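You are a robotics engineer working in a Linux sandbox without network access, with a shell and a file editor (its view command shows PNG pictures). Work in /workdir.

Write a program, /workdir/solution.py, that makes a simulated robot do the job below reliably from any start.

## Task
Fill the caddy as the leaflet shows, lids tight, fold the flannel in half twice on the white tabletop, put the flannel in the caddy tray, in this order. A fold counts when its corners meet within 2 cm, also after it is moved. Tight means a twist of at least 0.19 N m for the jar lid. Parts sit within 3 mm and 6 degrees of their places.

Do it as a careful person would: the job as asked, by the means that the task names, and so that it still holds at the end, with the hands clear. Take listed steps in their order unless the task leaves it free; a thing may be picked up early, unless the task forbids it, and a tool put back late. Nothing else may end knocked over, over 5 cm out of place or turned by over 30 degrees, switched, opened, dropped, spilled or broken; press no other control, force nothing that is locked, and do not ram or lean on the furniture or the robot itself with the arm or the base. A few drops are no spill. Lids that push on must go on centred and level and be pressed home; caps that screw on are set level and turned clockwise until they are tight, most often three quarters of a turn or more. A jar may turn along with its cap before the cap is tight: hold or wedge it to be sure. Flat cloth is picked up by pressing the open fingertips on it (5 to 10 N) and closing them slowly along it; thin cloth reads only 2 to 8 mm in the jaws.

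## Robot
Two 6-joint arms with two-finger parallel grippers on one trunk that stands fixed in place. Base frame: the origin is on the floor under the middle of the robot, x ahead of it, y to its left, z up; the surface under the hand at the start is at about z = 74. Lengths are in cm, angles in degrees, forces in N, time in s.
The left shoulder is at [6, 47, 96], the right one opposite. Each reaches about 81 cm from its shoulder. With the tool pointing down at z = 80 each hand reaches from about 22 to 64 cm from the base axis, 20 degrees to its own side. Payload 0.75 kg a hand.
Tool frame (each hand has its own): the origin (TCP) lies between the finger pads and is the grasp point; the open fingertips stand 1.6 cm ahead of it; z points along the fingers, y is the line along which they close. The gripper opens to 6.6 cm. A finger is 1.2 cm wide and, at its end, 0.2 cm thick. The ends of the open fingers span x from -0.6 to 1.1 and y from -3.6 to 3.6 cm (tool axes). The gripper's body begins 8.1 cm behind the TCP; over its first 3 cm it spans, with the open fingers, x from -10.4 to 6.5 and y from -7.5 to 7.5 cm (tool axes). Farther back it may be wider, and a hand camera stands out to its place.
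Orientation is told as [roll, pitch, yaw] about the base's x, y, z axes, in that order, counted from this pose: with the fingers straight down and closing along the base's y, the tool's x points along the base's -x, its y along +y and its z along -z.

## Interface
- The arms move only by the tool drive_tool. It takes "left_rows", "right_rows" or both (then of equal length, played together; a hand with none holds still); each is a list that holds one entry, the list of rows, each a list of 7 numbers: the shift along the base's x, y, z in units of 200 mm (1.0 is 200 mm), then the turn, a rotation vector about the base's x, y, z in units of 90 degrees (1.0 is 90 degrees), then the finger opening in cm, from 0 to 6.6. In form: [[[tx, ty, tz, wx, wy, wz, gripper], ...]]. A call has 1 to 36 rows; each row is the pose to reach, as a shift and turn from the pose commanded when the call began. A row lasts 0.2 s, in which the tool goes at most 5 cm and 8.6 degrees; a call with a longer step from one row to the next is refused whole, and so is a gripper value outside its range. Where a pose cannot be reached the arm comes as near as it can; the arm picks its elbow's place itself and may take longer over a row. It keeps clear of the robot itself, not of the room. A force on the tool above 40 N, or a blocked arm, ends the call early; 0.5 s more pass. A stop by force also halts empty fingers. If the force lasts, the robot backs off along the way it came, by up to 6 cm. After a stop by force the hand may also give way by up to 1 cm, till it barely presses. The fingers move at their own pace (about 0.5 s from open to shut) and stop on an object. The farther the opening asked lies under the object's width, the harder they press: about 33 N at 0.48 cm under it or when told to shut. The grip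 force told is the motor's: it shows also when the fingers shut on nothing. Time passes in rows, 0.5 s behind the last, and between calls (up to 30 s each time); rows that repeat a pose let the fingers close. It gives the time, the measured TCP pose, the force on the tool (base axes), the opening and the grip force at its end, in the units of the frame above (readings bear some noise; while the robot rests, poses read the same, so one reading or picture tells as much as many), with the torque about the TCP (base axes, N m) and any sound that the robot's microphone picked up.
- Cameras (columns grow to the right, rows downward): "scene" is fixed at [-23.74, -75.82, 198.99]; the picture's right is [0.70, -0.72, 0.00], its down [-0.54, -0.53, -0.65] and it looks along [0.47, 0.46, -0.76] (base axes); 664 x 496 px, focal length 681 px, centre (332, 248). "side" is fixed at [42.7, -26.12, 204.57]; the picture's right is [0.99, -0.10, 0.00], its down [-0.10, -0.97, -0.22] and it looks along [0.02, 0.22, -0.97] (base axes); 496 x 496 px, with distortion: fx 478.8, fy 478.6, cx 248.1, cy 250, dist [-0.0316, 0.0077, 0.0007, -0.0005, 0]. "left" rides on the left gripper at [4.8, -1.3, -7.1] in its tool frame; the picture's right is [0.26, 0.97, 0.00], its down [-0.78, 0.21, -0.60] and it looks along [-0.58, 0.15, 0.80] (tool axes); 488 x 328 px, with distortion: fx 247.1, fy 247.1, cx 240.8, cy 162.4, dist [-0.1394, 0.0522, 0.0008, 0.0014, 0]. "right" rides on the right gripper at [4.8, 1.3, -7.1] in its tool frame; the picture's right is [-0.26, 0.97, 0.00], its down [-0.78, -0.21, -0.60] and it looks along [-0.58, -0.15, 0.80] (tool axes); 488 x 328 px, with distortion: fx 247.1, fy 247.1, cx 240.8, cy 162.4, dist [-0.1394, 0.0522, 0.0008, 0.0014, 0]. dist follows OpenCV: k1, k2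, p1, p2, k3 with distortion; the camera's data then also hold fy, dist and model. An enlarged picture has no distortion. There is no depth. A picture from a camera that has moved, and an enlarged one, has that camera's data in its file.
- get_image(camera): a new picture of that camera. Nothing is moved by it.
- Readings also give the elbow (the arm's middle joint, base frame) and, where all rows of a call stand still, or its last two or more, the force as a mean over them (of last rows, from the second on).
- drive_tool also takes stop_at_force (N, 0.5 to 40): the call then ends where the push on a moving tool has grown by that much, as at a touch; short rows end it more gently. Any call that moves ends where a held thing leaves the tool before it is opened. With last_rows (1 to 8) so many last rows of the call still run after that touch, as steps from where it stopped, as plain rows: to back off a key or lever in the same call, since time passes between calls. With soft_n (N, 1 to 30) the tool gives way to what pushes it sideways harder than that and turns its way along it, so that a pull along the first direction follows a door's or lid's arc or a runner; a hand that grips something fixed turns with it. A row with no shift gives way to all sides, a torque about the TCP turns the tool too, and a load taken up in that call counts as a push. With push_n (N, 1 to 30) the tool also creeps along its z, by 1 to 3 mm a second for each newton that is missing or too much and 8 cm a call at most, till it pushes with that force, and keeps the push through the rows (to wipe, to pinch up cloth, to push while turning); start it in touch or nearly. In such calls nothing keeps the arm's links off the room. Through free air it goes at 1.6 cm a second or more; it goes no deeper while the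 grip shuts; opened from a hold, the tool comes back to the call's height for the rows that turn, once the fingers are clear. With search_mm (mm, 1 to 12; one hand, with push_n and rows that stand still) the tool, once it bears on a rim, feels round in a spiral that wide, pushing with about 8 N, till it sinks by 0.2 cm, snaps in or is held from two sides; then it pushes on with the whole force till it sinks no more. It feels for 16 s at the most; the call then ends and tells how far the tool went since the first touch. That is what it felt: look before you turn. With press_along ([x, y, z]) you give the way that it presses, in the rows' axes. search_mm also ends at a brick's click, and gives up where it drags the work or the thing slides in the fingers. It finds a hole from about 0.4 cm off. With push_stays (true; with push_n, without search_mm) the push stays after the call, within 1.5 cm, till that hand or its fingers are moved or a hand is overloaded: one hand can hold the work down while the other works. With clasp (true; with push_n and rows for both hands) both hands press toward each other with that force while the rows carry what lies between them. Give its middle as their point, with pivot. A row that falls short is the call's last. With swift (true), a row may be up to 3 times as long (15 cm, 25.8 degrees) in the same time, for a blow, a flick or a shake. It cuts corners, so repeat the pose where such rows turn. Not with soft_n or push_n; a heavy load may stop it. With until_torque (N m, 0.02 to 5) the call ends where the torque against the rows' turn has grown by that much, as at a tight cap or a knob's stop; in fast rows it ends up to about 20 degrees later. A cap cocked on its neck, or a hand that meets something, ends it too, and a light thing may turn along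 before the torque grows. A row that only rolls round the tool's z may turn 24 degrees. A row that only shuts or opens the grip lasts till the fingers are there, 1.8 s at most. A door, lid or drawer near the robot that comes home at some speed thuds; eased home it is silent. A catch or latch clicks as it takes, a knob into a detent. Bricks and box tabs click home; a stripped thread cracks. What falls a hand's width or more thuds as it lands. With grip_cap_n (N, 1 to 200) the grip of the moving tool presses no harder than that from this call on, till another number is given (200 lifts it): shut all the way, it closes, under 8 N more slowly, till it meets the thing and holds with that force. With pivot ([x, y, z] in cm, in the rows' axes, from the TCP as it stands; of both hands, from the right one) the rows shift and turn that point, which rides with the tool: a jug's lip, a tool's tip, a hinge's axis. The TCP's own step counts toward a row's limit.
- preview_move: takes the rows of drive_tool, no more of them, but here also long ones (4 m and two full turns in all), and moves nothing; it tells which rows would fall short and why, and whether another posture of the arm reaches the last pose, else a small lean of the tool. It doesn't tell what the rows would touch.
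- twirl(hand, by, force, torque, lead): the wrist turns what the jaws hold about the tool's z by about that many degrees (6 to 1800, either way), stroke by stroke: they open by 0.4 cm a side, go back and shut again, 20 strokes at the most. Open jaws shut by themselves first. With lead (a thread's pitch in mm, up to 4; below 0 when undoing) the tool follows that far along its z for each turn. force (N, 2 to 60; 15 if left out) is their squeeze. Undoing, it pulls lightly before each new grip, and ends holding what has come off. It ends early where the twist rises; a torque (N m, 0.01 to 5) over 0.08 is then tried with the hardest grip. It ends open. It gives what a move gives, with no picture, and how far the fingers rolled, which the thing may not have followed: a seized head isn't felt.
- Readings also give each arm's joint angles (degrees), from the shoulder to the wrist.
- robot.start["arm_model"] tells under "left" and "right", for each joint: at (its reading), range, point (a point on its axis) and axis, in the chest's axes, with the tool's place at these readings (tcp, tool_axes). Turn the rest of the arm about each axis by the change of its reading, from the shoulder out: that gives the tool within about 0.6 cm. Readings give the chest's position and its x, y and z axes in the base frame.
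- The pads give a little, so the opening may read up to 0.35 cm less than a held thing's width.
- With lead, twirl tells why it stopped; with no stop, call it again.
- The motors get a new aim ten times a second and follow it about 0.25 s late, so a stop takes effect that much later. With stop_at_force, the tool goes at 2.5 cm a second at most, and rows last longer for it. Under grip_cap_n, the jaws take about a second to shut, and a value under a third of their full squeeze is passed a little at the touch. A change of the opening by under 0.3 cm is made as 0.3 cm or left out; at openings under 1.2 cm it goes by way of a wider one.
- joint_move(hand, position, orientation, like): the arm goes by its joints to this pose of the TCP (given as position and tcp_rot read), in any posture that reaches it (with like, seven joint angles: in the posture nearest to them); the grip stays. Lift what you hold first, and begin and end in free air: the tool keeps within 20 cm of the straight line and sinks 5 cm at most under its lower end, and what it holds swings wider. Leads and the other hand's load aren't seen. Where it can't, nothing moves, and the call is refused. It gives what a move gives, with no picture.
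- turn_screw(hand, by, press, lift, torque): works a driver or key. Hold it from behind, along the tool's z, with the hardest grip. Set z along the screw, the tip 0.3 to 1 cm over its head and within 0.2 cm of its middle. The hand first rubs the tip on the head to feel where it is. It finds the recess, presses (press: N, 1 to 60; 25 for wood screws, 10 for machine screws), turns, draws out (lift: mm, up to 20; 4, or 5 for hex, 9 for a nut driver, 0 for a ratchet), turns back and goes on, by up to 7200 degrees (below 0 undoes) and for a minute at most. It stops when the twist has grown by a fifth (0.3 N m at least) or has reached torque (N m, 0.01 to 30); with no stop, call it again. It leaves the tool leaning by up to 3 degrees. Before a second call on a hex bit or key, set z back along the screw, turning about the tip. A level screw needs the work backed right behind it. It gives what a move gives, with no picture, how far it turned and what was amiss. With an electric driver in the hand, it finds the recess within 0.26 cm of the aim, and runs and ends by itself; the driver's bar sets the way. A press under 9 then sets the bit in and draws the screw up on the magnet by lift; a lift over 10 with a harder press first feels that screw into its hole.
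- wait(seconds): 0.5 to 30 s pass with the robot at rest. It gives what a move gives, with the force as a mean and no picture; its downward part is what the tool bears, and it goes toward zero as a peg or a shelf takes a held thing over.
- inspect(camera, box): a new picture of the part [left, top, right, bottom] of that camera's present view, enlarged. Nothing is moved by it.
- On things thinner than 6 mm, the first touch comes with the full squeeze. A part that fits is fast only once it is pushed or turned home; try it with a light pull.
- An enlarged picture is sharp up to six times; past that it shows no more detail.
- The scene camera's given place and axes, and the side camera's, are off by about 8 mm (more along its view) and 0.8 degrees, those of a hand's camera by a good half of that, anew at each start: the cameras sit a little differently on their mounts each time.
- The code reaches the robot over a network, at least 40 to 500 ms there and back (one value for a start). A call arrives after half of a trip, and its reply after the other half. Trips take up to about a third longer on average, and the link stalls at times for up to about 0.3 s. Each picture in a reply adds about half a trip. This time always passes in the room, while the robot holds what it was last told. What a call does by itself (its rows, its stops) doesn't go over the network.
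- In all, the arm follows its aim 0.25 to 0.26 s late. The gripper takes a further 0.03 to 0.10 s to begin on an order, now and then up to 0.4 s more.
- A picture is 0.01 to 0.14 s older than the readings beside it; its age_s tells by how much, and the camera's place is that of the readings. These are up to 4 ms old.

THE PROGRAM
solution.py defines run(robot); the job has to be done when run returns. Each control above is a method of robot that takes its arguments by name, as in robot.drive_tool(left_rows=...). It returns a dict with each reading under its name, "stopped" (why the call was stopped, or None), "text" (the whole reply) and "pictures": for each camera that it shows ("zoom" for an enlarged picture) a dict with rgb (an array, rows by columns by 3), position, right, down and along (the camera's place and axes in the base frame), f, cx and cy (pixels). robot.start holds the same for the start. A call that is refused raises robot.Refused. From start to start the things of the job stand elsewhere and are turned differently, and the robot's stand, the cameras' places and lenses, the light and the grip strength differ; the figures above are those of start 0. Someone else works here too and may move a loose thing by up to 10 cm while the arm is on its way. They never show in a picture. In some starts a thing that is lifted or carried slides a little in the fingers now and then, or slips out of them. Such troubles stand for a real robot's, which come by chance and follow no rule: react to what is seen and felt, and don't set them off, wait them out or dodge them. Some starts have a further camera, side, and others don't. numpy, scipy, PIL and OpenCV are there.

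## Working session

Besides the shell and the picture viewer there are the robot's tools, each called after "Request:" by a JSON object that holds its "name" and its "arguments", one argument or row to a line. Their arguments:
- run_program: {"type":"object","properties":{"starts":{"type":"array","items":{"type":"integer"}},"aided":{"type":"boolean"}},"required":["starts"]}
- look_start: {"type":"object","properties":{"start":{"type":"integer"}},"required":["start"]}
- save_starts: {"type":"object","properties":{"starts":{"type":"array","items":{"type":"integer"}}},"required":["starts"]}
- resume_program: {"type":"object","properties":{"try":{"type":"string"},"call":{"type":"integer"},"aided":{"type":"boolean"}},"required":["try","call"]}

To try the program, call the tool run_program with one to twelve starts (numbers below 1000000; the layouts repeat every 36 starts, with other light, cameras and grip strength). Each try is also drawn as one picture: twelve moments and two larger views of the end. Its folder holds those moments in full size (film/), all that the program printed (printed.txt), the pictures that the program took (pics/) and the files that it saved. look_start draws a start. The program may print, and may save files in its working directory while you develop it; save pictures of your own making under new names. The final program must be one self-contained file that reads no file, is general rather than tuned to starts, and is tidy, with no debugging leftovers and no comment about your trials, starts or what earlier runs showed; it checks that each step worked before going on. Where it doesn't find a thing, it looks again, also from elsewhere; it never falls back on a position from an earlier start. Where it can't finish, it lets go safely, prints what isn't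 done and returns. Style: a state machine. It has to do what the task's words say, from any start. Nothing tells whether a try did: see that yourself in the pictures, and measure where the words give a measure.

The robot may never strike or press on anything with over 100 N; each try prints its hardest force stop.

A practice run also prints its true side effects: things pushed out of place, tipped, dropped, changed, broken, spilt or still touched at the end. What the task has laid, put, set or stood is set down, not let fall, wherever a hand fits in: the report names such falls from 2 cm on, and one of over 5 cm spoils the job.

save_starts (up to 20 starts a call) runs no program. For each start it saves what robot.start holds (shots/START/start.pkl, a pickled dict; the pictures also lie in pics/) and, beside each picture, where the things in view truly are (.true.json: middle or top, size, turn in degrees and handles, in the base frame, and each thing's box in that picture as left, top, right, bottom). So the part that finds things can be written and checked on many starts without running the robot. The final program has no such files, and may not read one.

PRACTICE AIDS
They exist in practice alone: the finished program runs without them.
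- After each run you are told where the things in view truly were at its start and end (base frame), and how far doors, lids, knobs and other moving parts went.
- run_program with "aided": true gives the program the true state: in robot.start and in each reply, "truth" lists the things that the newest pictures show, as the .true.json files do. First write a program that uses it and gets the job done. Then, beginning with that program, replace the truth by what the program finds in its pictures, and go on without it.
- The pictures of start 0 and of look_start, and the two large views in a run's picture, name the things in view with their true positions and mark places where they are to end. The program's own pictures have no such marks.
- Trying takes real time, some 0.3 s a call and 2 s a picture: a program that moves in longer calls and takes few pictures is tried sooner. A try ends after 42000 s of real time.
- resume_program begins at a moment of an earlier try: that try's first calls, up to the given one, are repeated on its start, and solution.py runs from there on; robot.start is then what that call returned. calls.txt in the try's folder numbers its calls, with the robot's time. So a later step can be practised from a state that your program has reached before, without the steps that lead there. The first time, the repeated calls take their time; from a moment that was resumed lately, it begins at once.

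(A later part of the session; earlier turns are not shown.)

View /workdir/view/m.png

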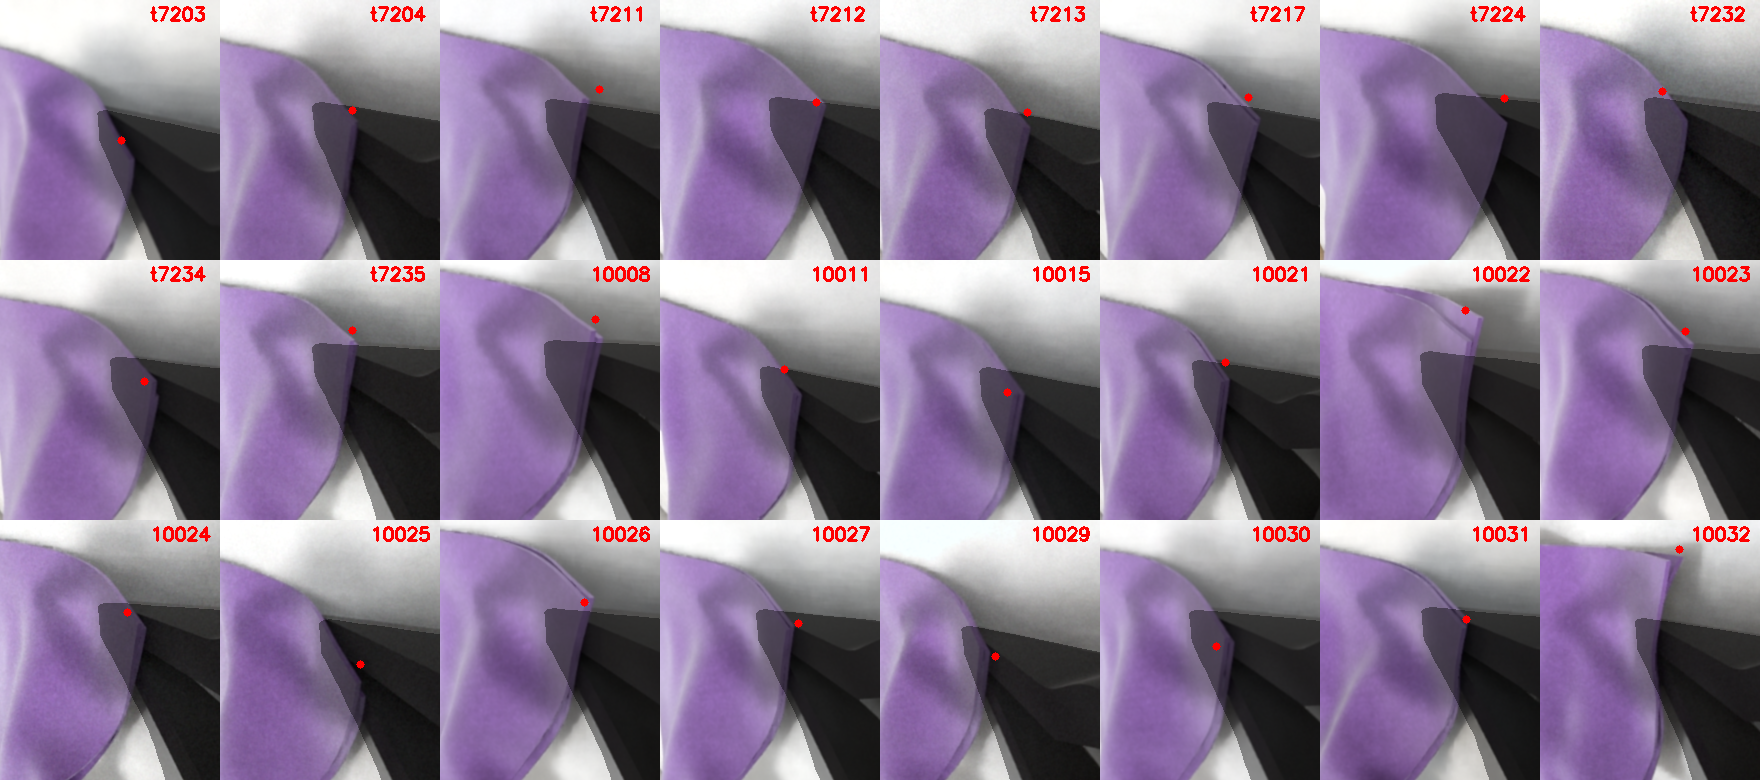

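```bash
cd /workdir && wc -l src/* && cat src/75_folding.py
```

```text
    16 src/00_head.py
    92 src/10_geometry.py
    48 src/15_kinematics.py
   250 src/20_arm.py
   227 src/30_view.py
   114 src/35_caddy.py
   129 src/37_parts.py
   142 src/40_eyes.py
   134 src/50_bench.py
   117 src/55_scout.py
   197 src/60_handling.py
   143 src/62_fitting.py
   100 src/70_outline.py
   278 src/72_touch.py
   197 src/75_folding.py
   138 src/77_stowing.py
   190 src/90_job.py
  2512 total
# ---------------------------------------------------------------- folding the flannel

AHEAD = np.array([1.0, 0.0, 0.0])
ASIDE = np.array([0.0, 1.0, 0.0])
HALF_SHEET = SHEET / 2


def edge_rotation(inward, lean, camera_inside):
    """The fingers close along an edge of the flannel and lean toward its inside."""
    return hand_rotation(heading(-inward if camera_inside else inward), math.radians(lean), heading(inward))


class Folder(Toucher):
    """Makes the first fold by pinching up the middle line, and the second by turning one end over like a page."""

    LINES = np.arange(1.0, 24.0, 1.0)
    STRIP_X = 46.5
    # The left fingertip's way from the strip's corner, along and across the strip; it raises the fold at the last point.
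    UNDER_FOLD = ((9.5, -1.2), (6.3, 1.2), (2.2, 4.6), (2.2, 2.7), (3.7, 3.5))
    # The way of the strip's end while it is turned over. For the left hand, then for the right one: how far the
    # fingertips are from the far end, their height, the hand's lean to its own side, and how far it trails.
    LIFTED = (28.7, 6.5, 60, 50, 28.4, 5.6, 8, 38)
    DRAWN = (21.0, 10.8, 60, 35, 22.0, 10.0, 8, 15)
    RISING = (DRAWN, (17.0, 10.8, 60, 0, 17.0, 10.0, 18, 0), (12.5, 8.9, 59, -25, 12.2, 7.9, 23, 0))
    SINKING = (RISING[-1], (9.0, 7.3, 58, -42, 8.7, 6.3, 26, 0), (3.2, 2.6, 54, -80, 4.2, 2.2, 30, 0),
               (2.2, 0.8, 50, -90, 3.2, 0.8, 30, 0))

    def sheet_place(self):
        """Where the open flannel is to lie for the first fold."""
        def demands(sheet):
            pinches = {arm: resting_at(edge_rotation(sheet.inward(side), 14, False), sheet.spot(side, 2.5))
                       for arm, side in zip(self.rig.arms, (LEFT, RIGHT))}
            tracks = self.sheet_tracks(sheet, {arm: carry(pose, TIP) for arm, pose in pinches.items()})
            sweep = sheet.middle - 5 * AHEAD + 16.7 * with_height(circle(24), 0.0)
            return ({arm: [pinches[arm], *tracks[arm][::-4], *tracks[arm][:2]] for arm in tracks},
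                    np.vstack([sheet.border, sweep]))

        options = [Outline.placed(x, y, 0, SHEET, SHEET) for y in self.LINES for x in (42.0, 40.4)]
        return self.first_fit(options, demands, "fold the flannel")

    def spread(self, sheet, goal):
        """Draw the open flannel to its place by the near corners, stretching it flat."""
        x, y = 3.0 - sheet.depth / 2, sheet.sides[NEAR] / 2 - 2.5
        self.drag(sheet, goal, {self.rig.left: (x, y, -90, 10), self.rig.right: (x, -y, 90, 10)}, 2.0,
                  float(np.clip((SHEET - sheet.sides[NEAR]) / 2 + 0.3, 0.3, 1.3)))

    def sheet_tracks(self, sheet, held):
        hang, apart = HALF_SHEET - 1.7, length(held[self.rig.left] - held[self.rig.right])
        knots = [(hang + 7, hang + 3.5, 20), (hang + 7, hang + 0.5, 14), (hang + 5.5, hang - 1.5, 10),
                 (hang - 1, hang - 3, 3), (6, 5.5, 0), (1.5, 0.3, 0), (0, 0.3, 0)]
        end = sheet.middle - 12 * AHEAD
        return {arm: lay_track(edge_rotation(-sign * ASIDE, 14, False),
                               at_height(end + sign * apart / 2 * ASIDE, held[arm][2] + 0.35), -AHEAD, knots,
                               (1, 2, 6, 7, 7, 1))
                for arm, sign in zip(self.rig.arms, (1, -1))}

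    def fold_sheet(self, sheet):
        """The first fold: each hand pinches up one end of the middle line. Returns where the strip should lie."""
        left, right = self.rig.arms
        sides = {left: LEFT, right: RIGHT}
        self.come_over({arm: resting_at(edge_rotation(sheet.inward(side), 14, False), sheet.spot(side, 2.5) + 13 * UP)
                        for arm, side in sides.items()}, 4.0)
        spots = {arm: self.look_down(arm, sheet, (side, NEAR, FAR)).spot(side, 2.5) for arm, side in sides.items()}
        outward = {arm: unit(spots[arm] - spots[self.rig.other(arm)]) for arm in spots}
        rotations = {arm: edge_rotation(-outward[arm], 14, False) for arm in spots}
        hold, held = self.land({arm: (rotations[arm], spots[arm] + 0.1 * UP) for arm in spots}, 4.0, 7.0,
                               {arm: 0.3 * outward[arm] for arm in spots})
        self.shut(hold)
        dbg('PINCH1', left.width, right.width)  #dbg
        self.check_layers(2, left, right)
        self.rig.move_all({arm: resting_at(rotations[arm], held[arm] + (HALF_SHEET + 1.8) * UP) for arm in held}, 1.5)
        self.check_layers(2, left, right)
        tracks = self.sheet_tracks(sheet, held)
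        self.rig.move_all({arm: track[0] for arm, track in tracks.items()}, 1.5)
        self.lay({arm: track[1:] for arm, track in tracks.items()}, -AHEAD)
        return Outline.placed(sheet.middle[0] - 6.3, sheet.middle[1], 0, HALF_SHEET, SHEET)

    @staticmethod
    def entry(strip):
        """The right hand's heading, and its fingertip's way in under the raised end and along to the open corners."""
        corner, along, across = strip.corners[1], strip.inward(RIGHT), strip.inward(NEAR)
        return unit(along - 0.1 * across), np.array([corner + a * along + c * across
                                                      for a, c in ((-0.6, 7.2), (2, 6.8), (3, 8), (3, 11.7))])

    def page_poses(self, strip, knot):
        """Both hands with the strip's near end in their fingers, at a knot of its way to the far end."""
        left, right = self.rig.arms
        corner, back = at_height(strip.corners[3], TABLE_Z), strip.inward(LEFT)
        across = np.cross(UP, back)
        return {left: fingertips_at(edge_rotation(across, knot[2], True) @ rot_z(math.radians(knot[3])),
                                    corner + knot[0] * back + knot[1] * UP - 12.5 * across),
                right: fingertips_at(turn(across * math.radians(knot[7])) @ edge_rotation(-across, knot[6], False),
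                                     corner + knot[4] * back + knot[5] * UP - 2.4 * across)}

    def page_demands(self, strip):
        turning = [self.page_poses(strip, knot) for knot in (*self.RISING, *self.SINKING)]
        turning.append({arm: shifted(pose, -4.5 * strip.inward(LEFT)) for arm, pose in turning[-1].items()})
        return {arm: [both[arm] for both in turning] for arm in self.rig.arms}

    def drawn_back(self, strip):
        """The places to which the strip may be drawn back, so that both hands reach its far end."""
        return [Outline(strip.corners + (strip.spot(LEFT, 0.0)[0] - x) * strip.inward(LEFT))
                for x in (51, 49.5, 48, 46.5, 45)]

    def strip_place(self):
        """Where the strip is to lie, lengthwise and with its fold on the left, for the second fold."""
        def demands(strip):
            way, points = self.entry(strip)
            poses = self.page_demands(self.drawn_back(strip)[-2])
            poses[self.rig.right] += [self.spatula(way, point, Arm.OPEN, 54) for point in points[::3]]
            poses[self.rig.right].append(resting_at(*self.pinning_place(strip)))
            return poses, strip.border

        options = [Outline.placed(self.STRIP_X, y, -90, HALF_SHEET, SHEET) for y in self.LINES - 1]
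        return self.first_fit(options, demands, "fold the flannel again")

    def turn_strip(self, strip, goal):
        self.drag(strip, goal, {self.rig.left: (0, 8, 0, 28), self.rig.right: (0, -11, 90, 18)}, 1.5, 0.35)

    @staticmethod
    def pinning_place(strip):
        """How and where the right hand holds the strip down while the left one gets under its fold."""
        along, across = strip.inward(RIGHT), strip.inward(NEAR)
        return (hand_rotation(heading(-across), math.radians(30)),
                strip.corners[1] + 4.5 * along + 9.5 * across + 0.2 * UP)

    def take_end(self, strip):
        """Take both layers of the strip's near end by their faces; returns the strip as last seen.

        The left hand gets under the first fold and raises it, so that the right one can get under the open corners.
        Its fingertip slides partly toward the robot, for straight ahead it would dig into the table.
        """
        rig, (left, right) = self.rig, self.rig.arms
        along, across = strip.inward(RIGHT), strip.inward(NEAR)
        self.come_over({left: spatula_at(across, strip.corners[1] + 4 * along + 14 * UP, 5.0, 24),
                        right: shifted(resting_at(*self.pinning_place(strip)), 14 * UP + 6.5 * across)}, 5.0)
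        strip = self.look_down(left, strip, (RIGHT, NEAR, FAR))
        spy_fold(self, 'begin')  #dbg
        along, across = strip.inward(RIGHT), strip.inward(NEAR)
        points = strip.corners[1] + np.array(self.UNDER_FOLD) @ [along, across]
        rig.move(left, spatula_at(across, points[0] + 8 * UP, 5.0, 52))
        hold, _ = self.land({right: self.pinning_place(strip)}, 4.0, 3.0)
        self.slip_under(left, across, points[:-1], 5.0, 58, 1.5)
        self.flatten_grip(left, across, 2)
        self.rise(hold, 5.0)
        spy_fold(self, 'grip', left)  #dbg
        self.check_layers(2, left)
        way, entry = self.entry(strip)
        rig.move(right, spatula_at(way, entry[0] + 6 * across + 11 * UP, 5.0, 35))
        rig.move(left, spatula_at(across, at_height(points[-1], TABLE_Z + 5.5), 0.0, 52), pace=1.0)
        spy_fold(self, 'ramp', left)  #dbg
        self.slip_under(right, way, entry, Arm.OPEN, 54)
        spy_fold(self, 'clamp', right)  #dbg
        self.check_layers(2, left, right)
        return strip

    def turn_page(self, strip, knots, counts):
        left, right = self.rig.arms
        poses = [self.page_poses(strip, knot) for knot in between(knots, counts)[1:]]
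        self.rig.follow({arm: [arm.joints_for(both[arm]) for both in poses] for arm in (left, right)}, touching=True)
        self.check_layers(2, left, right)

    def fold_strip(self, strip):
        """The second fold. Returns where the packet should lie."""
        rig, right = self.rig, self.rig.right
        strip = self.take_end(strip)
        rig.move_all(self.page_poses(strip, self.LIFTED), 1.0, touching=True)
        strip = self.first_fit(self.drawn_back(strip), lambda option: (self.page_demands(option), []),
                               "turn the flannel's end over", ((42, -1.0), (30, -1.0), (12, -3.0)))
        rig.move_all(self.page_poses(strip, self.DRAWN), 1.0, touching=True)
        spy_fold(self, 'back')  #dbg
        self.turn_page(strip, self.RISING, (6, 5))
        strip = self.look_down(right, strip, (LEFT, FAR), 9.0)
        spy_fold(self, 'seen', strip)  #dbg
        rig.move_all(self.page_poses(strip, self.SINKING[0]), 0.8, touching=True)
        self.turn_page(strip, self.SINKING, (4, 8, 4))
        spy_fold(self, 'laid', self.page_poses(strip, self.SINKING[-1]))  #dbg
        self.let_page_go(-strip.inward(LEFT))
        spy_fold(self, 'end')  #dbg
        return Outline.placed(*strip.spot(LEFT, HALF_SHEET / 2)[:2], math.degrees(heading(-strip.inward(LEFT))),
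                              HALF_SHEET, HALF_SHEET)

    def let_page_go(self, along):
        """The left hand draws its finger out sideways; the right one opens, tips its corners over and pats them."""
        rig, (left, right) = self.rig, self.rig.arms
        aside, begin = np.cross(UP, along), left.pose
        upper, widths = begin[:3, 1] * np.sign(begin[2, 1]), [1.0, 1.5] + [2.0] * 7
        rig.play({left: left.commands([left.joints_for(shifted(begin, width / 2 * upper + 0.7 * max(k - 2, 0) * aside))
                                       for k, width in enumerate(widths)])}, {left: widths})
        spy_fold(self, 'L')  #dbg
        begin, widths = right.pose, [1, 2, 3, 4, 5, 6]
        poses = [shifted(begin, 0.25 * min(k, 5) * UP + 0.5 * (k + 1) * along) for k in range(9)]
        poses += [shifted(begin, height * UP + 4.7 * along - 0.3 * aside) for height in (0.9, 0.5, 0.1, 0.1, 0.7, 1.5)]
        rig.play({right: right.commands([right.joints_for(pose) for pose in poses])}, {right: widths})
        spy_fold(self, 'R')  #dbg
        rig.move_all({arm: shifted(arm.pose, 7 * UP + sign * 2 * aside - along)
                      for arm, sign in ((left, 1), (right, -1))}, 1.5)
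```

```bash
cd /workdir && cat src/72_touch.py
```

```text
# ---------------------------------------------------------------- fingertips on cloth

def fingertips_at(rotation, point):
    return frame(rotation, point - rotation @ TIP)


def resting_at(rotation, point):
    """The hand's pose with the lower edge of its fingertips on the point's level."""
    return fingertips_at(rotation, point + 0.6 * abs(rotation[2, 0]) * UP)


def spatula_at(way, point, width, lean):
    """The hand lies low, pointing along a way, with its lower fingertip at the point."""
    rotation = hand_rotation(heading(way) + math.pi / 2, math.radians(lean), heading(way))
    return fingertips_at(rotation, point + (width / 2 + 0.15) * rotation[:, 1] * np.sign(rotation[2, 1]))


def between(knots, counts):
    """Even steps from each knot to the next, so many each time; the last knot is the last step."""
    return np.vstack([np.linspace(a, b, count, endpoint=False) for a, b, count in zip(knots, knots[1:], counts)]
                     + [knots[-1]])


def lay_track(rotation, end, way, knots, counts):
    """Poses that lay hanging cloth along a way, so many from each knot (distance before the end, height, lean) on."""
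    return [fingertips_at(turn(np.cross(-way, UP) * math.radians(lean)) @ rotation, end - before * way + height * UP)
            for before, height, lean in between(knots, counts)]


def jaws_on(layers):
    """The least and the most that the jaws read on so many layers lying flat."""
    return 0.03 + 0.055 * layers, 0.28 + 0.05 * layers


class Toucher:
    """Finds the flannel, and lands on it, drags, pinches and lays it."""

    MARGINS = ((36, 1.5), (30, 0.8), (20, 0.3))

    def __init__(self, rig, eyes, bench, scout):
        self.rig, self.eyes, self.bench, self.scout = rig, eyes, bench, scout

    def border_from_above(self, places, level):
        points = [np.zeros((0, 3))]
        for x, y in places:
            arms = self.rig.arms if y > -6 else self.rig.arms[::-1]
            view = self.scout.overlook(arms[0], x, y, 30.0) or self.scout.overlook(arms[1], x, y, 30.0)
            if view:
                points.append(cloth_border(view, level))
        return np.vstack(points)

    def find(self, expected, level=TABLE_Z + 0.2):
        """The flannel's outline; it is looked for where it is expected, then all over the table."""
        guess, seen = expected, 0.0
        for attempt in range(4):
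            (x, y), reach = guess.middle[:2], np.ptp(guess.corners[:, 0]) / 2
            places = [(x - 1, y)] if reach < 10 and not attempt else [(x - 0.7 * reach, y), (x + 0.55 * reach, y)]
            points = self.border_from_above(places, level)
            if len(points) < 60 or attempt == 2:
                points = self.border_from_above([(30, 12), (43, 12), (55, 12), (40, 38), (42, -22)], level)
            if len(points) >= 60:
                corners, seen = fit_sides(box_around(points, expected.forward), points)
                guess = Outline(corners)
                spy_outline(self, guess, seen, points)  #dbg
                if seen.min() > 0.3 and seen.mean() > 0.68 and guess.sides.min() > 0.4 * SHEET:
                    return guess
        raise Trouble("the flannel's outline is not in sight")

    def look_down(self, arm, outline, sides, depth=SHEET):
        """The outline, corrected by what the hand's camera shows of these sides, within that depth of the first."""
        points = cloth_border(self.eyes.look(arm.side), outline.corners[0, 2])
        points = points[(points - outline.spot(sides[0], 0.0)) @ outline.inward(sides[0]) < depth]
        corners, seen = fit_sides(outline.corners, points, (3.5, 2.0, 0.8, 0.4))
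        dbg('DOWN', arm.side, seen, length(corners - outline.corners))  #dbg
        if seen[list(sides)].min() < 0.06:
            raise Trouble("the flannel is not where it was")
        return Outline(corners)

    def fits(self, poses, cloth, elbow, gap):
        """Whether the hands reach their poses ({arm: poses}), and they and the cloth's points keep clear of things."""
        obstacles, to_caddy = self.bench.obstacles(), inverse(self.eyes.caddy)
        return (all((np.abs(carry(to_caddy, point)[:2]) - CADDY_HALF).max() > gap / 2 for point in cloth)
                and all(arm.reaches(pose, elbow, 125.0) for arm in poses for pose in poses[arm])
                and all(hand_gap(carry(inverse(pose), obstacles), 6.0) > gap
                        and self.bench.room_gap(pose) > -4 * (pose[0, 3] > 45) for arm in poses for pose in poses[arm]))

    def first_fit(self, options, demands, purpose, margins=MARGINS):
        """The first option with room for the hands and the cloth; demands(option) gives their poses and points."""
        for elbow, gap in margins:
            for option in options:
                if self.fits(*demands(option), elbow, gap):
                    return option
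        raise Trouble(f"there is no room to {purpose}")

    def come_over(self, goals, grip=None):
        """Bring the hands to poses above the flannel, passing over the caddy's things."""
        rig = self.rig
        if len(goals) == 1:
            self.scout.park(rig.other(*goals))
        low = {arm: shifted(arm.pose, (Scout.TRAVEL_Z - arm.place[2]) * UP) for arm in goals
               if arm.place[2] < Scout.TRAVEL_Z - 1}
        if low:
            rig.move_all(low)
        rig.move_all({arm: shifted(pose, max(Scout.TRAVEL_Z - pose[2, 3], 0) * UP) for arm, pose in goals.items()},
                     4.0, grip)

    def land(self, places, width, force, pulls=None):
        """Set the open fingertips down at their places ({arm: (rotation, point)}) and bear on them.

        Returns the commands that keep up the force, and the points touched.
        """
        rig = self.rig
        poses = {arm: resting_at(*place) for arm, place in places.items()}
        rig.move_all({arm: shifted(pose, 2.5 * UP) for arm, pose in poses.items()}, grip=width)
        rig.move_all({arm: shifted(pose, 0.9 * UP) for arm, pose in poses.items()}, 1.0)
        for height in (0.8, 0.7, 0.6):
            if max(length((arm.place - pose[:3, 3])[:2]) for arm, pose in poses.items()) > 0.07:
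                rig.follow({arm: arm.line(shifted(pose, height * UP), 1.0, least=3) for arm, pose in poses.items()})
        paths = {arm: arm.line(pose, 0.3, least=3) for arm, pose in poses.items()}
        down = {arm: arm.commands(path) for arm, path in paths.items()}
        self.play({arm: rows + [arm.pressing(rows[-1], f) for f in (2, 4, 5)] for arm, rows in down.items()})
        touched, commands = {}, {}
        for arm, (rotation, point) in places.items():
            point = at_height(point, arm.lowest)
            touched[arm] = point + (pulls[arm] if pulls else 0)
            here, there = (arm.joints_for(resting_at(rotation, p)) for p in (point, touched[arm]))
            middle, half = arm.slack(here)
            base = here + middle + half * np.sign(paths[arm][-1] - paths[arm][0])
            commands[arm] = [arm.pressing(base + (there - here) * part, f)
                             for part, f in ((0.5, 5), (1, 5), (1, (5 + force) / 2), (1, force))]
        self.play(commands)
        return {arm: rows[-1] for arm, rows in commands.items()}, touched

    def play(self, commands, grips=None):
        stop = self.rig.play(commands, grips)
        if stop:
            raise Trouble(stop)

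    def shut(self, hold, rows=2):
        """Close the fingers slowly, each step taking that many rows, while the arms keep their commands."""
        for _ in range(4):
            widths = {arm: np.append(np.repeat(np.arange(min(arm.grip, arm.width + 0.1) - 0.33, 0.2, -0.33), rows),
                                     [0.0] * 3) for arm in hold}
            count = max(len(some) for some in widths.values())
            if not self.rig.play({arm: [hold[arm]] * count for arm in hold}, widths):
                return

    def rise(self, hold, height):
        """Ease the force off and lift the hands straight up."""
        paths = {arm: arm.commands(arm.line(shifted(arm.pose, (height + 0.1) * UP), max(0.4, height / 4), least=3))
                 for arm in hold}
        self.play({arm: list(np.linspace(hold[arm], path[0], 4)[1:-1]) + path for arm, path in paths.items()})

    def spatula(self, way, point, width, lean):
        """The low-lying hand's pose, steeper than that lean where the robot's own platform is close behind it."""
        while lean > 30 and self.bench.room_gap(spatula_at(way, at_height(point - 0.4 * way, TABLE_Z), width, lean)) < -8:
            lean -= 1
        return spatula_at(way, point, width, lean)

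    def slip_under(self, arm, way, points, width, lean, force=0.0):
        """Slide the lower fingertip along the table through the points, and close on the cloth that lies on it."""
        rig = self.rig

        def pose(point, z, opening=width, leaning=lean):
            return self.spatula(way, at_height(point, z), opening, leaning)

        rig.move(arm, pose(points[0], TABLE_Z + 8, leaning=lean - 6), pose(points[0], TABLE_Z + 1.2), grip=width)
        rig.follow({arm: arm.line(pose(points[0], TABLE_Z + 0.6), 1.0, least=3)})
        rig.press(arm, pose(points[0], TABLE_Z - 0.15), 4.0, 0.3)
        level = arm.lowest
        steps = between(points, np.ceil(length(np.diff(points, axis=0)) / 0.42).astype(int))
        commands = arm.commands([arm.joints_for(pose(step, level)) for step in steps])
        forces = np.interp((steps - steps[0]) @ way, (2.0, 3.5), (force, -1.0))
        stop = rig.play({arm: [arm.pressing(*row) for row in zip(commands, forces)] + commands[-1:]})
        dbg('SLID', arm.side, arm.force, pose(points[-1], level)[:3, 3] - arm.place)  #dbg
        spy_slide(self, arm)  #dbg
        if stop or length(pose(points[-1], level)[:3, 3] - arm.place) > 2.0:
            raise Trouble("the fingertip does not slide on the table")
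        parts = np.linspace(1, 0, 9)[1:]
        commands = arm.commands([arm.joints_for(pose(points[-1], level + 0.45 - 0.3 * part, part * width,
                                                     49 + (lean - 49) * part)) for part in parts])
        if rig.play({arm: commands + commands[-1:] * 2}, {arm: parts * width}):
            self.shut({arm: commands[-1]})
        dbg('SCOOP', arm.side, level - TABLE_Z, arm.width)  #dbg

    def flatten_grip(self, arm, way, layers):
        """Where the fold stands curled up between the jaws, open them a little to let it unroll, and close again."""
        for _ in range(3):
            if arm.width > jaws_on(layers)[1] - 0.02:
                self.rig.move(arm, shifted(arm.pose, 0.7 * UP), pace=1.0, touching=True)
                self.rig.set_grip(arm, 1.6, 4)
                self.rig.move(arm, shifted(arm.pose, -0.4 * way), pace=1.0, touching=True)
                self.shut({arm: arm.q + arm.lag}, 1)
                dbg('AGAIN', arm.side, arm.width)  #dbg

    @staticmethod
    def check_layers(layers, *arms):
        least, most = jaws_on(layers)
        if not all(least < arm.width < most for arm in arms):
            raise Trouble("the fingers do not hold the flannel as meant")

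    def drag(self, outline, goal, hands, width, stretch=0.0):
        """Slide the flannel to a goal; hands: {arm: (x, y, yaw, lean)} in the flannel's own axes."""
        begin, end = table_values(outline.pose), table_values(goal.pose)
        end[2] = begin[2] + math.degrees(wrap(math.radians(end[2] - begin[2])))

        def track(arm, option, count, level=outline.corners[0, 2]):
            (x, y, yaw, lean), (twist, more, share) = hands[arm], option
            rotation = hand_rotation(math.radians(yaw + twist), math.radians(lean + more))
            return [table_pose(*(begin + (end - begin) * part))
                    @ resting_at(rotation, np.array([x, share * y + np.sign(y) * stretch * part, level - TABLE_Z]))
                    for part in np.linspace(0, 1, count)]

        def effort(option):
            return abs(option[0]) / 30 + option[1] / 10 + 6 * (1 - option[2])

        options = list(itertools.product((0, -25, 25, -50, 50, -90, 90), (0, 10, 20, 30), (1.0, 0.65)))
        tracks = [{option: track(arm, option, 5) for option in options} for arm in hands]
        usable = [[option for option in options if self.fits({arm: some[option]}, [], *self.MARGINS[-1])]
                  for arm, some in zip(hands, tracks)]
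        choices = ([some[option] for some, option in zip(tracks, choice)] + [choice] for choice in
                   sorted(itertools.product(*usable), key=lambda choice: sum(map(effort, choice))))
        choices = [choice for choice in itertools.islice(choices, 400) if len(hands) == 1 or all(
            hand_gap(carry(inverse(one) @ other, HAND_SKIN), width) > 1.0 for one, other in zip(*choice[:2]))]
        chosen = dict(zip(hands, self.first_fit(choices, lambda choice: (dict(zip(hands, choice)), []),
                                                "drag the flannel")[-1]))
        dbg('DRAG', begin, end, list(chosen.values()))  #dbg
        first = {arm: track(arm, option, 1)[0] for arm, option in chosen.items()}
        self.come_over(first, width)
        _, touched = self.land({arm: (pose[:3, :3], at_height(carry(pose, TIP), outline.corners[0, 2]))
                                for arm, pose in first.items()}, width, 5.0)
        count = 8 + int(length(end[:2] - begin[:2]) / 1.5 + abs(end[2] - begin[2]) / 7)
        commands = {arm: [arm.pressing(command, 4.5) for command in
                          arm.commands([arm.joints_for(pose) for pose in track(arm, option, count, touched[arm][2])])]
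                    for arm, option in chosen.items()}
        self.play(commands)
        self.rise({arm: rows[-1] for arm, rows in commands.items()}, 4.0)

    def strip_off(self, arm, middle):
        """Draw the part in a hand off the flannel, which the other hand holds back in case it clings."""
        other, way = self.rig.other(arm), unit(at_height(arm.place, TABLE_Z) - middle)
        outward = other.bearing(middle)
        places = [(hand_rotation(outward + twist, math.radians(15), outward), middle - back * toward(outward))
                  for back in (0, 3, 6, 9) for twist in np.radians([0, -30, 30])]
        places = [place for place in places
                  if hand_gap(carry(inverse(resting_at(*place)) @ arm.pose, HAND_SKIN), Arm.OPEN) > 4.0]
        place = self.first_fit(places, lambda place: ({other: [resting_at(*place)]}, []), "hold the flannel back")
        self.scout.travel(other, shifted(resting_at(*place), 5 * UP))
        hold, _ = self.land({other: place}, 4.0, 16.0)
        self.rig.move(arm, shifted(arm.pose, 0.6 * UP), shifted(arm.pose, 1.5 * UP + 4 * way), pace=0.6, touching=True)
        spy_strip(self, arm)  #dbg
        self.rise(hold, 5.0)
        self.scout.park(other)

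    def lay(self, tracks, way):
        """Lay what hangs from the hands along their tracks, open the fingers and lift them off."""
        rig = self.rig
        rig.follow({arm: arm.line(track[0], 1.5) + [arm.joints_for(pose) for pose in track]
                    for arm, track in tracks.items()})
        widths = [1, 2, 3, 4, 5, 6, 6]
        rig.play({arm: arm.commands([arm.joints_for(shifted(track[-1], width * (0.1 * UP + 0.35 * way)))
                                     for width in widths]) for arm, track in tracks.items()},
                 dict.fromkeys(tracks, widths))
        rig.move_all({arm: shifted(arm.pose, 7 * UP + 1.5 * way) for arm in tracks}, 1.5)

    def put_down(self):
        """Lower cloth that is still in the fingers onto what lies below, let go and draw the fingers out."""
        holding = [arm for arm in self.rig.arms if arm.grip < 0.5]
        if holding:
            over_caddy = min((np.abs(carry(inverse(self.eyes.caddy), arm.tip)[:2]) - CADDY_HALF).max()
                             for arm in holding) < 8
            drop = max(min(arm.tip[2] for arm in holding) - TABLE_Z - (4.0 if over_caddy else 1.0), 0)
            self.rig.play({arm: arm.commands(arm.line(shifted(arm.pose, -drop * UP), 1.2)) for arm in holding},
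                          stop_at_force=15)
            self.rig.play({arm: [arm.q + arm.lag] * 3 for arm in holding}, dict.fromkeys(holding, [0.7, 1.4, 2.0]))
        low = [arm for arm in self.rig.arms if arm.tip[2] < TABLE_Z + 5]
        if low:
            self.rig.move_all({arm: shifted(arm.pose, 2.2 * UP - 4 * arm.pose[:3, 2]) for arm in low}, 1.0)
```

```bash
cd /workdir && cat src/00_head.py src/10_geometry.py src/15_kinematics.py src/20_arm.py
```

```text
"""Fill the care caddy, fold the flannel twice and lay it in the caddy's tray."""

import itertools
import math
from collections import namedtuple

import cv2
import numpy as np
from scipy.optimize import least_squares
from scipy.spatial.transform import Rotation

TABLE_Z = 74.0


class Trouble(Exception):
    """A step did not work."""
# ---------------------------------------------------------------- geometry

UP = np.array([0.0, 0.0, 1.0])
HAND_DOWN = np.diag([-1.0, 1.0, -1.0])


def frame(rotation=None, origin=(0.0, 0.0, 0.0)):
    pose = np.eye(4)
    pose[:3, 3] = origin
    if rotation is not None:
        pose[:3, :3] = rotation
    return pose


def turn(vector):
    """Rotation matrix of a rotation vector in radians."""
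    return cv2.Rodrigues(np.asarray(vector, float))[0]


def turn_of(rotation):
    return Rotation.from_matrix(rotation).as_rotvec()


def rot_x(angle):
    c, s = math.cos(angle), math.sin(angle)
    return np.array([[1, 0, 0], [0, c, -s], [0, s, c]])


def rot_y(angle):
    c, s = math.cos(angle), math.sin(angle)
    return np.array([[c, 0, s], [0, 1, 0], [-s, 0, c]])


def rot_z(angle):
    c, s = math.cos(angle), math.sin(angle)
    return np.array([[c, -s, 0], [s, c, 0], [0, 0, 1]])


def nudge(step):
    """Pose made of a shift (cm) and a rotation vector (degrees)."""
    return frame(turn(np.radians(step[3:6])), step[:3])


def shifted(pose, by):
    return frame(pose[:3, :3], pose[:3, 3] + by)


def inverse(pose):
    return frame(pose[:3, :3].T, -pose[:3, :3].T @ pose[:3, 3])


def carry(pose, points):
    return np.asarray(points, float) @ pose[:3, :3].T + pose[:3, 3]


def length(vector):
    return np.linalg.norm(vector, axis=-1)


def unit(vector):
    return vector / np.maximum(length(vector), 1e-9)[..., None]


def heading(vector):
    return math.atan2(vector[1], vector[0])


def toward(angle):
    return np.array([math.cos(angle), math.sin(angle), 0.0])


def at_height(point, z):
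    return np.array([point[0], point[1], z], float)


def wrap(angle):
    return (angle + math.pi) % (2 * math.pi) - math.pi


def angle_between(a, b):
    return math.degrees(math.acos(np.clip(np.dot(unit(a), unit(b)), -1, 1)))


def swing(a, b):
    """Rotation vector of the shortest turn from direction a to direction b."""
    return unit(np.cross(a, b)) * math.radians(angle_between(a, b))


def hand_rotation(yaw, lean=0.0, lean_heading=None):
    """Fingers down, turned by yaw, then tipped by lean toward lean_heading."""
    way = toward(yaw if lean_heading is None else lean_heading)
    return turn(np.cross(way, UP) * lean) @ rot_z(yaw) @ HAND_DOWN
class Kinematics:
    """A six-joint arm: waist, shoulder, elbow and a roll-pitch-roll wrist."""

    FLANGE = np.array([[0.0, 0.0, 1.0], [0.0, 1.0, 0.0], [-1.0, 0.0, 0.0]])

    def __init__(self, model, chest):
        points = np.array(model["point"])
        self.shoulder = points[1] + chest
        upper = points[3] - points[1]
        self.upper = length(upper)
        self.bend = math.atan2(length(upper[:2]), upper[2]) - math.radians(model["at"][1])
        self.fore = length(points[5] - points[3])
        self.hand = length(np.array(model["tcp"]) - points[5])
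        limits = np.radians(np.delete(model["range"], 2, axis=0))
        self.low, self.high = limits[:, 0], limits[:, 1]

    def chain(self, q):
        """The tool's pose, the joints' axes and a point on each axis."""
        waist = rot_z(q[0])
        elbow = self.shoulder + waist @ rot_y(q[1] + self.bend)[:, 2] * self.upper
        forearm = waist @ rot_y(q[1] + q[2] - math.pi / 2)
        wrist = elbow + forearm[:, 0] * self.fore
        hand = forearm @ rot_x(q[3]) @ rot_y(q[4])
        pose = frame(hand @ rot_x(q[5]) @ self.FLANGE, wrist + hand[:, 0] * self.hand)
        axes = np.array([UP, waist[:, 1], waist[:, 1], forearm[:, 0], hand[:, 1], hand[:, 0]])
        return pose, axes, np.array([self.shoulder, self.shoulder, elbow, wrist, wrist, wrist])

    def forward(self, q):
        return self.chain(q)[0]

    def backward(self, pose):
        """Elbow-up joint angles; a pose out of reach gives a stretched arm."""
        wrist = pose[:3, 3] - pose[:3, 2] * self.hand - self.shoulder
        span = min(length(wrist), self.upper + self.fore - 1e-6)
        rise = math.atan2(length(wrist[:2]), wrist[2])
        a, b = self.upper, self.fore
        at_shoulder = math.acos(np.clip((a * a + span * span - b * b) / (2 * a * span), -1, 1))
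        at_elbow = math.acos(np.clip((span * span - a * a - b * b) / (2 * a * b), -1, 1))
        q = [heading(wrist), rise - at_shoulder - self.bend, at_elbow + self.bend]
        w = (rot_z(q[0]) @ rot_y(q[1] + q[2] - math.pi / 2)).T @ pose[:3, :3] @ self.FLANGE.T
        return np.array(q + [math.atan2(w[1, 0], -w[2, 0]), math.acos(np.clip(w[0, 0], -1, 1)),
                             math.atan2(w[0, 1], w[0, 2])])

    def torques(self, q, force, point=None):
        """Joint torques (N m) from a force (N) at a point of the hand."""
        pose, axes, pivots = self.chain(q)
        point = pose[:3, 3] if point is None else point
        return (axes * np.cross((point - pivots) / 100, force)).sum(1)
TIP = np.array([0.0, 0.0, 1.6])


class Arm:
    """One arm: where it truly is, and which commands take it to a pose.

    The joints read off by constant angles (zero) and the camera sits a little
    off its given place (mount); both are found by calibration. Each joint also
    rests beside its command, by its sag under gravity and by its friction.
    """

    OPEN = 6.6
    SAG = np.radians([0.0, 0.14, 0.11, 0.42, 0.40, 0.0])
    FRICTION = np.radians([0.14, 0.19, 0.10, 0.15, 0.18, 0.16])
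    GIVE = np.radians([0.14, 0.14, 0.11, 0.42, 0.40, 0.40])
    LOAD_FRICTION = np.radians([0.0, 0.08, 0.08, 0.0, 0.0, 0.0])

    def __init__(self, side, start):
        self.side = side
        self.kin = Kinematics(start["arm_model"][side], np.array(start["chest position"]))
        self.read(start)
        self.zero = np.zeros(6)
        self.given_mount = inverse(self.kin.forward(self.q)) @ given_pose(start["pictures"][side])
        self.mount = self.given_mount
        self.lag = self.slack(self.q)[0]
        self.grip = self.OPEN

    def read(self, reply):
        side = self.side
        turned = Rotation.from_euler("xyz", reply[side + "_tcp_rot"], degrees=True).as_matrix()
        self.q = self.kin.backward(frame(turned @ HAND_DOWN, reply[side + "_position"]))
        self.width = reply[side + "_grip_width"]
        self.force = np.array(reply.get(side + "_mean force") or reply[side + "_contact_force"])
        self.moment = np.array(reply[side + "_moment"])

    @property
    def pose(self):
        return self.pose_at(self.q)

    @property
    def place(self):
        return self.pose[:3, 3]

    @property
    def tip(self):
        """The point between the fingertips."""
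        return carry(self.pose, TIP)

    @property
    def lowest(self):
        """The height of the fingertips' lowest corner."""
        corners = [TIP + (x, side * (self.width / 2 + 0.1), 0) for x in (-0.6, 0.6) for side in (-1, 1)]
        return carry(self.pose, corners)[:, 2].min()

    @property
    def at_ease(self):
        """The command that keeps the arm where it is without pressing."""
        return self.q + self.slack(self.q)[0]

    def pose_at(self, q):
        return self.kin.forward(q + self.zero)

    def joints_for(self, pose):
        return self.kin.backward(pose) - self.zero

    def reaches(self, pose, elbow=32.0, twist=80.0):
        """Whether the pose is in reach, clear of joint limits and of a stretched elbow."""
        q = self.joints_for(pose)
        margin = np.radians([5, 3, 3, 175 - twist, 4, 6])
        return bool(np.all(q > self.kin.low + margin) and np.all(q < self.kin.high - margin)
                    and math.radians(elbow) < q[2] < math.radians(152) and q[4] > 0.25)

    def drawn_in(self, pose):
        """The pose, moved toward the shoulder as far as it takes to come within reach."""
        way = -toward(self.bearing(pose[:3, 3]))
        options = [shifted(pose, step * way) for step in np.arange(0.0, 10.0, 0.5)]
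        return next((option for option in options if self.joints_for(option)[2] > math.radians(24)), pose)

    def bearing(self, point):
        return heading(point - self.kin.shoulder)

    def slack(self, q):
        """Middle and half width of the band in which a command moves no joint."""
        pose, axes, pivots = self.kin.chain(q)
        weights = ((7.8, (pivots[1] + pivots[2]) / 2, 2), (7.8, (pivots[2] + pivots[3]) / 2, 3),
                   (8.8, pivots[4] + 9.0 * pose[:3, 2] - 1.5 * pose[:3, 0], 6))
        load = np.zeros(6)
        for weight, point, joints in weights:
            load[:joints] += (axes * np.cross((point - pivots) / 100, -weight * UP)).sum(1)[:joints]
        return -self.SAG * load, self.FRICTION + self.LOAD_FRICTION * np.abs(load)

    def line(self, goal, pace, start=None, least=2):
        """Joint angles, one set a row, along a straight line with a soft start and end."""
        q0 = self.q if start is None else start
        q1, begin = self.joints_for(goal), self.pose_at(q0)
        shift = goal[:3, 3] - begin[:3, 3]
        tip = swing(begin[:3, 2], goal[:3, 2])
        turning = math.degrees(length(tip) + abs(q1[5] - q0[5]) / 2)
        count = max(least, math.ceil(1.3 * max(length(shift) / pace, turning / min(7.0, 3 * pace))))
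        steps = np.minimum(np.minimum(np.arange(1, count + 1), np.arange(count, 0, -1)),
                           max(1.0, count / 4))
        path = []
        for part in np.cumsum(steps) / steps.sum():
            pose = frame(turn(tip * part) @ begin[:3, :3], begin[:3, 3] + shift * part)
            path.append(np.append(self.joints_for(pose)[:5], q0[5] + (q1[5] - q0[5]) * part))
        return path

    def route(self, goals, pace):
        path = []
        for goal in goals:
            path += self.line(goal, pace, path[-1] if path else None)
        return path

    def commands(self, path):
        """Joint commands that make the joints follow the path despite sag and friction."""
        middle, half = self.slack(self.q)
        side = np.clip((self.lag - middle) / half, -1, 1)
        result, before = [], self.q
        for q in path:
            side = np.clip(side + (q - before) / math.radians(0.04), -1, 1)
            middle, half = self.slack(q)
            result.append(q + middle + half * side)
            before = q
        return result

    def pressing(self, command, force):
        """The command, moved on so far that the fingertips bear down with that force."""
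        return command + self.GIVE * self.kin.torques(command, -force * UP, carry(self.kin.forward(command), TIP))

    def relax(self, gain):
        """In free air the lag lies within the slack: draw the estimate toward it."""
        middle, half = self.slack(self.q)
        self.lag += gain * (np.clip(self.lag, middle - half, middle + half) - self.lag)


class Rig:
    """Both arms, and the calls that move them."""

    def __init__(self, robot):
        self.robot = robot
        self.left = Arm("left", robot.start)
        self.right = Arm("right", robot.start)
        self.arms = (self.left, self.right)

    def other(self, arm):
        return self.right if arm is self.left else self.left

    def call(self, name, **arguments):
        aims = [arm.q + arm.lag for arm in self.arms]
        reply = getattr(self.robot, name)(**arguments)
        for arm, aim in zip(self.arms, aims):
            arm.read(reply)
            arm.lag = aim - arm.q
        return reply

    def play(self, commands, grips=None, **options):
        """Send joint commands ({arm: one a row}); returns why the arms stopped early, or None."""
        arms = list(commands)
        count = max(len(commands[arm]) for arm in arms)
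        tracks = {}
        for arm in arms:
            grip = np.atleast_1d((grips or {}).get(arm, arm.grip))
            tracks[arm] = np.array([np.append(commands[arm][min(k, len(commands[arm]) - 1)],
                                              grip[min(k, len(grip) - 1)]) for k in range(count)])
        tracks = self.subdivide(tracks)
        while len(tracks[arms[0]]):
            rows = {arm: self.rows(arm, tracks[arm][:36]) for arm in arms}
            count = min(len(some) for some in rows.values())
            reply = self.call("drive_tool", **{arm.side + "_rows": [rows[arm][:count]] for arm in arms},
                              **options)
            for arm in arms:
                arm.grip = float(tracks[arm][count - 1, 6])
                arm.lag = tracks[arm][count - 1, :6] - arm.q
                tracks[arm] = tracks[arm][count:]
            if reply["stopped"]:
                for arm in arms:
                    arm.lag = np.zeros(6)
                return reply["stopped"]
            if "out of reach" in reply["text"]:
                for arm in arms:
                    arm.lag = arm.slack(arm.q)[0]
                return "a hand is out of reach"
        return None

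    @staticmethod
    def subdivide(tracks):
        """Put in rows wherever a step would be longer than the robot takes."""
        last = {arm: np.append(arm.q + arm.lag, tracks[arm][0, 6]) for arm in tracks}
        result = {arm: [] for arm in tracks}
        for rows in zip(*tracks.values()):
            need = 1
            for arm, row in zip(tracks, rows):
                step = inverse(arm.kin.forward(last[arm])) @ arm.kin.forward(row)
                need = max(need, math.ceil(length(step[:3, 3]) / 4.6),
                           math.ceil(math.degrees(length(turn_of(step[:3, :3]))) / 8.0))
            for arm, row in zip(tracks, rows):
                result[arm] += list(np.linspace(last[arm], row, need + 1)[1:])
                last[arm] = row
        return {arm: np.array(rows) for arm, rows in result.items()}

    @staticmethod
    def rows(arm, track):
        """The track's first rows, as far as they stay within a half turn."""
        base, rows = arm.kin.forward(arm.q + arm.lag), []
        for row in track:
            pose = arm.kin.forward(row)
            turned = np.degrees(turn_of(pose[:3, :3] @ base[:3, :3].T))
            if length(turned) > 170:
                break
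            rows.append([float(v) for v in (*(pose[:3, 3] - base[:3, 3]) / 20, *turned / 90,
                                            np.clip(row[6], 0, Arm.OPEN))])
        return rows

    def follow(self, paths, grips=None, touching=False, **options):
        """Run joint paths ({arm: path}); a stop is a trouble."""
        stop = self.play({arm: arm.commands(path) for arm, path in paths.items()}, grips, **options)
        if stop:
            raise Trouble(stop)
        if not touching:
            for arm in paths:
                arm.relax(0.6)

    def move(self, arm, *goals, pace=3.5, grip=None, touching=False):
        self.follow({arm: arm.route(goals, pace)}, None if grip is None else {arm: grip}, touching)

    def move_all(self, goals, pace=3.5, grip=None, touching=False):
        """Move the hands at once, each to its goal ({arm: pose})."""
        self.follow({arm: arm.line(goal, pace) for arm, goal in goals.items()},
                    None if grip is None else dict.fromkeys(goals, grip), touching)

    def settle(self, arm, goal, tip=0.0, within=0.05, tries=6):
        """Correct the hand until the point that far ahead of the TCP is on its goal."""
        for attempt in range(tries + 1):
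            miss = carry(goal, tip * UP) - carry(arm.pose, tip * UP)
            if (length(miss[:2]) < within and abs(miss[2]) < 3 * within) or arm.force[2] > 18 or attempt == tries:
                return length(miss[:2])
            self.follow({arm: arm.line(goal, 1.0, least=3)})

    def press(self, arm, goal, force, pace=0.6):
        """Move to the goal and bear down there; returns how far the hand stays above it."""
        commands = arm.commands(arm.line(goal, pace, least=3))
        forces = np.linspace(0, force, 2 + math.ceil(force / 4))[1:]
        stop = self.play({arm: commands + [arm.pressing(commands[-1], f) for f in forces]})
        if stop:
            raise Trouble(stop)
        return arm.place[2] - goal[2, 3]

    def set_grip(self, arm, width, rows=2, **options):
        widths = np.linspace(arm.grip, width, rows + 1)[1:] if rows > 2 else width
        return self.play({arm: [arm.q + arm.lag] * rows}, {arm: widths}, **options)
```

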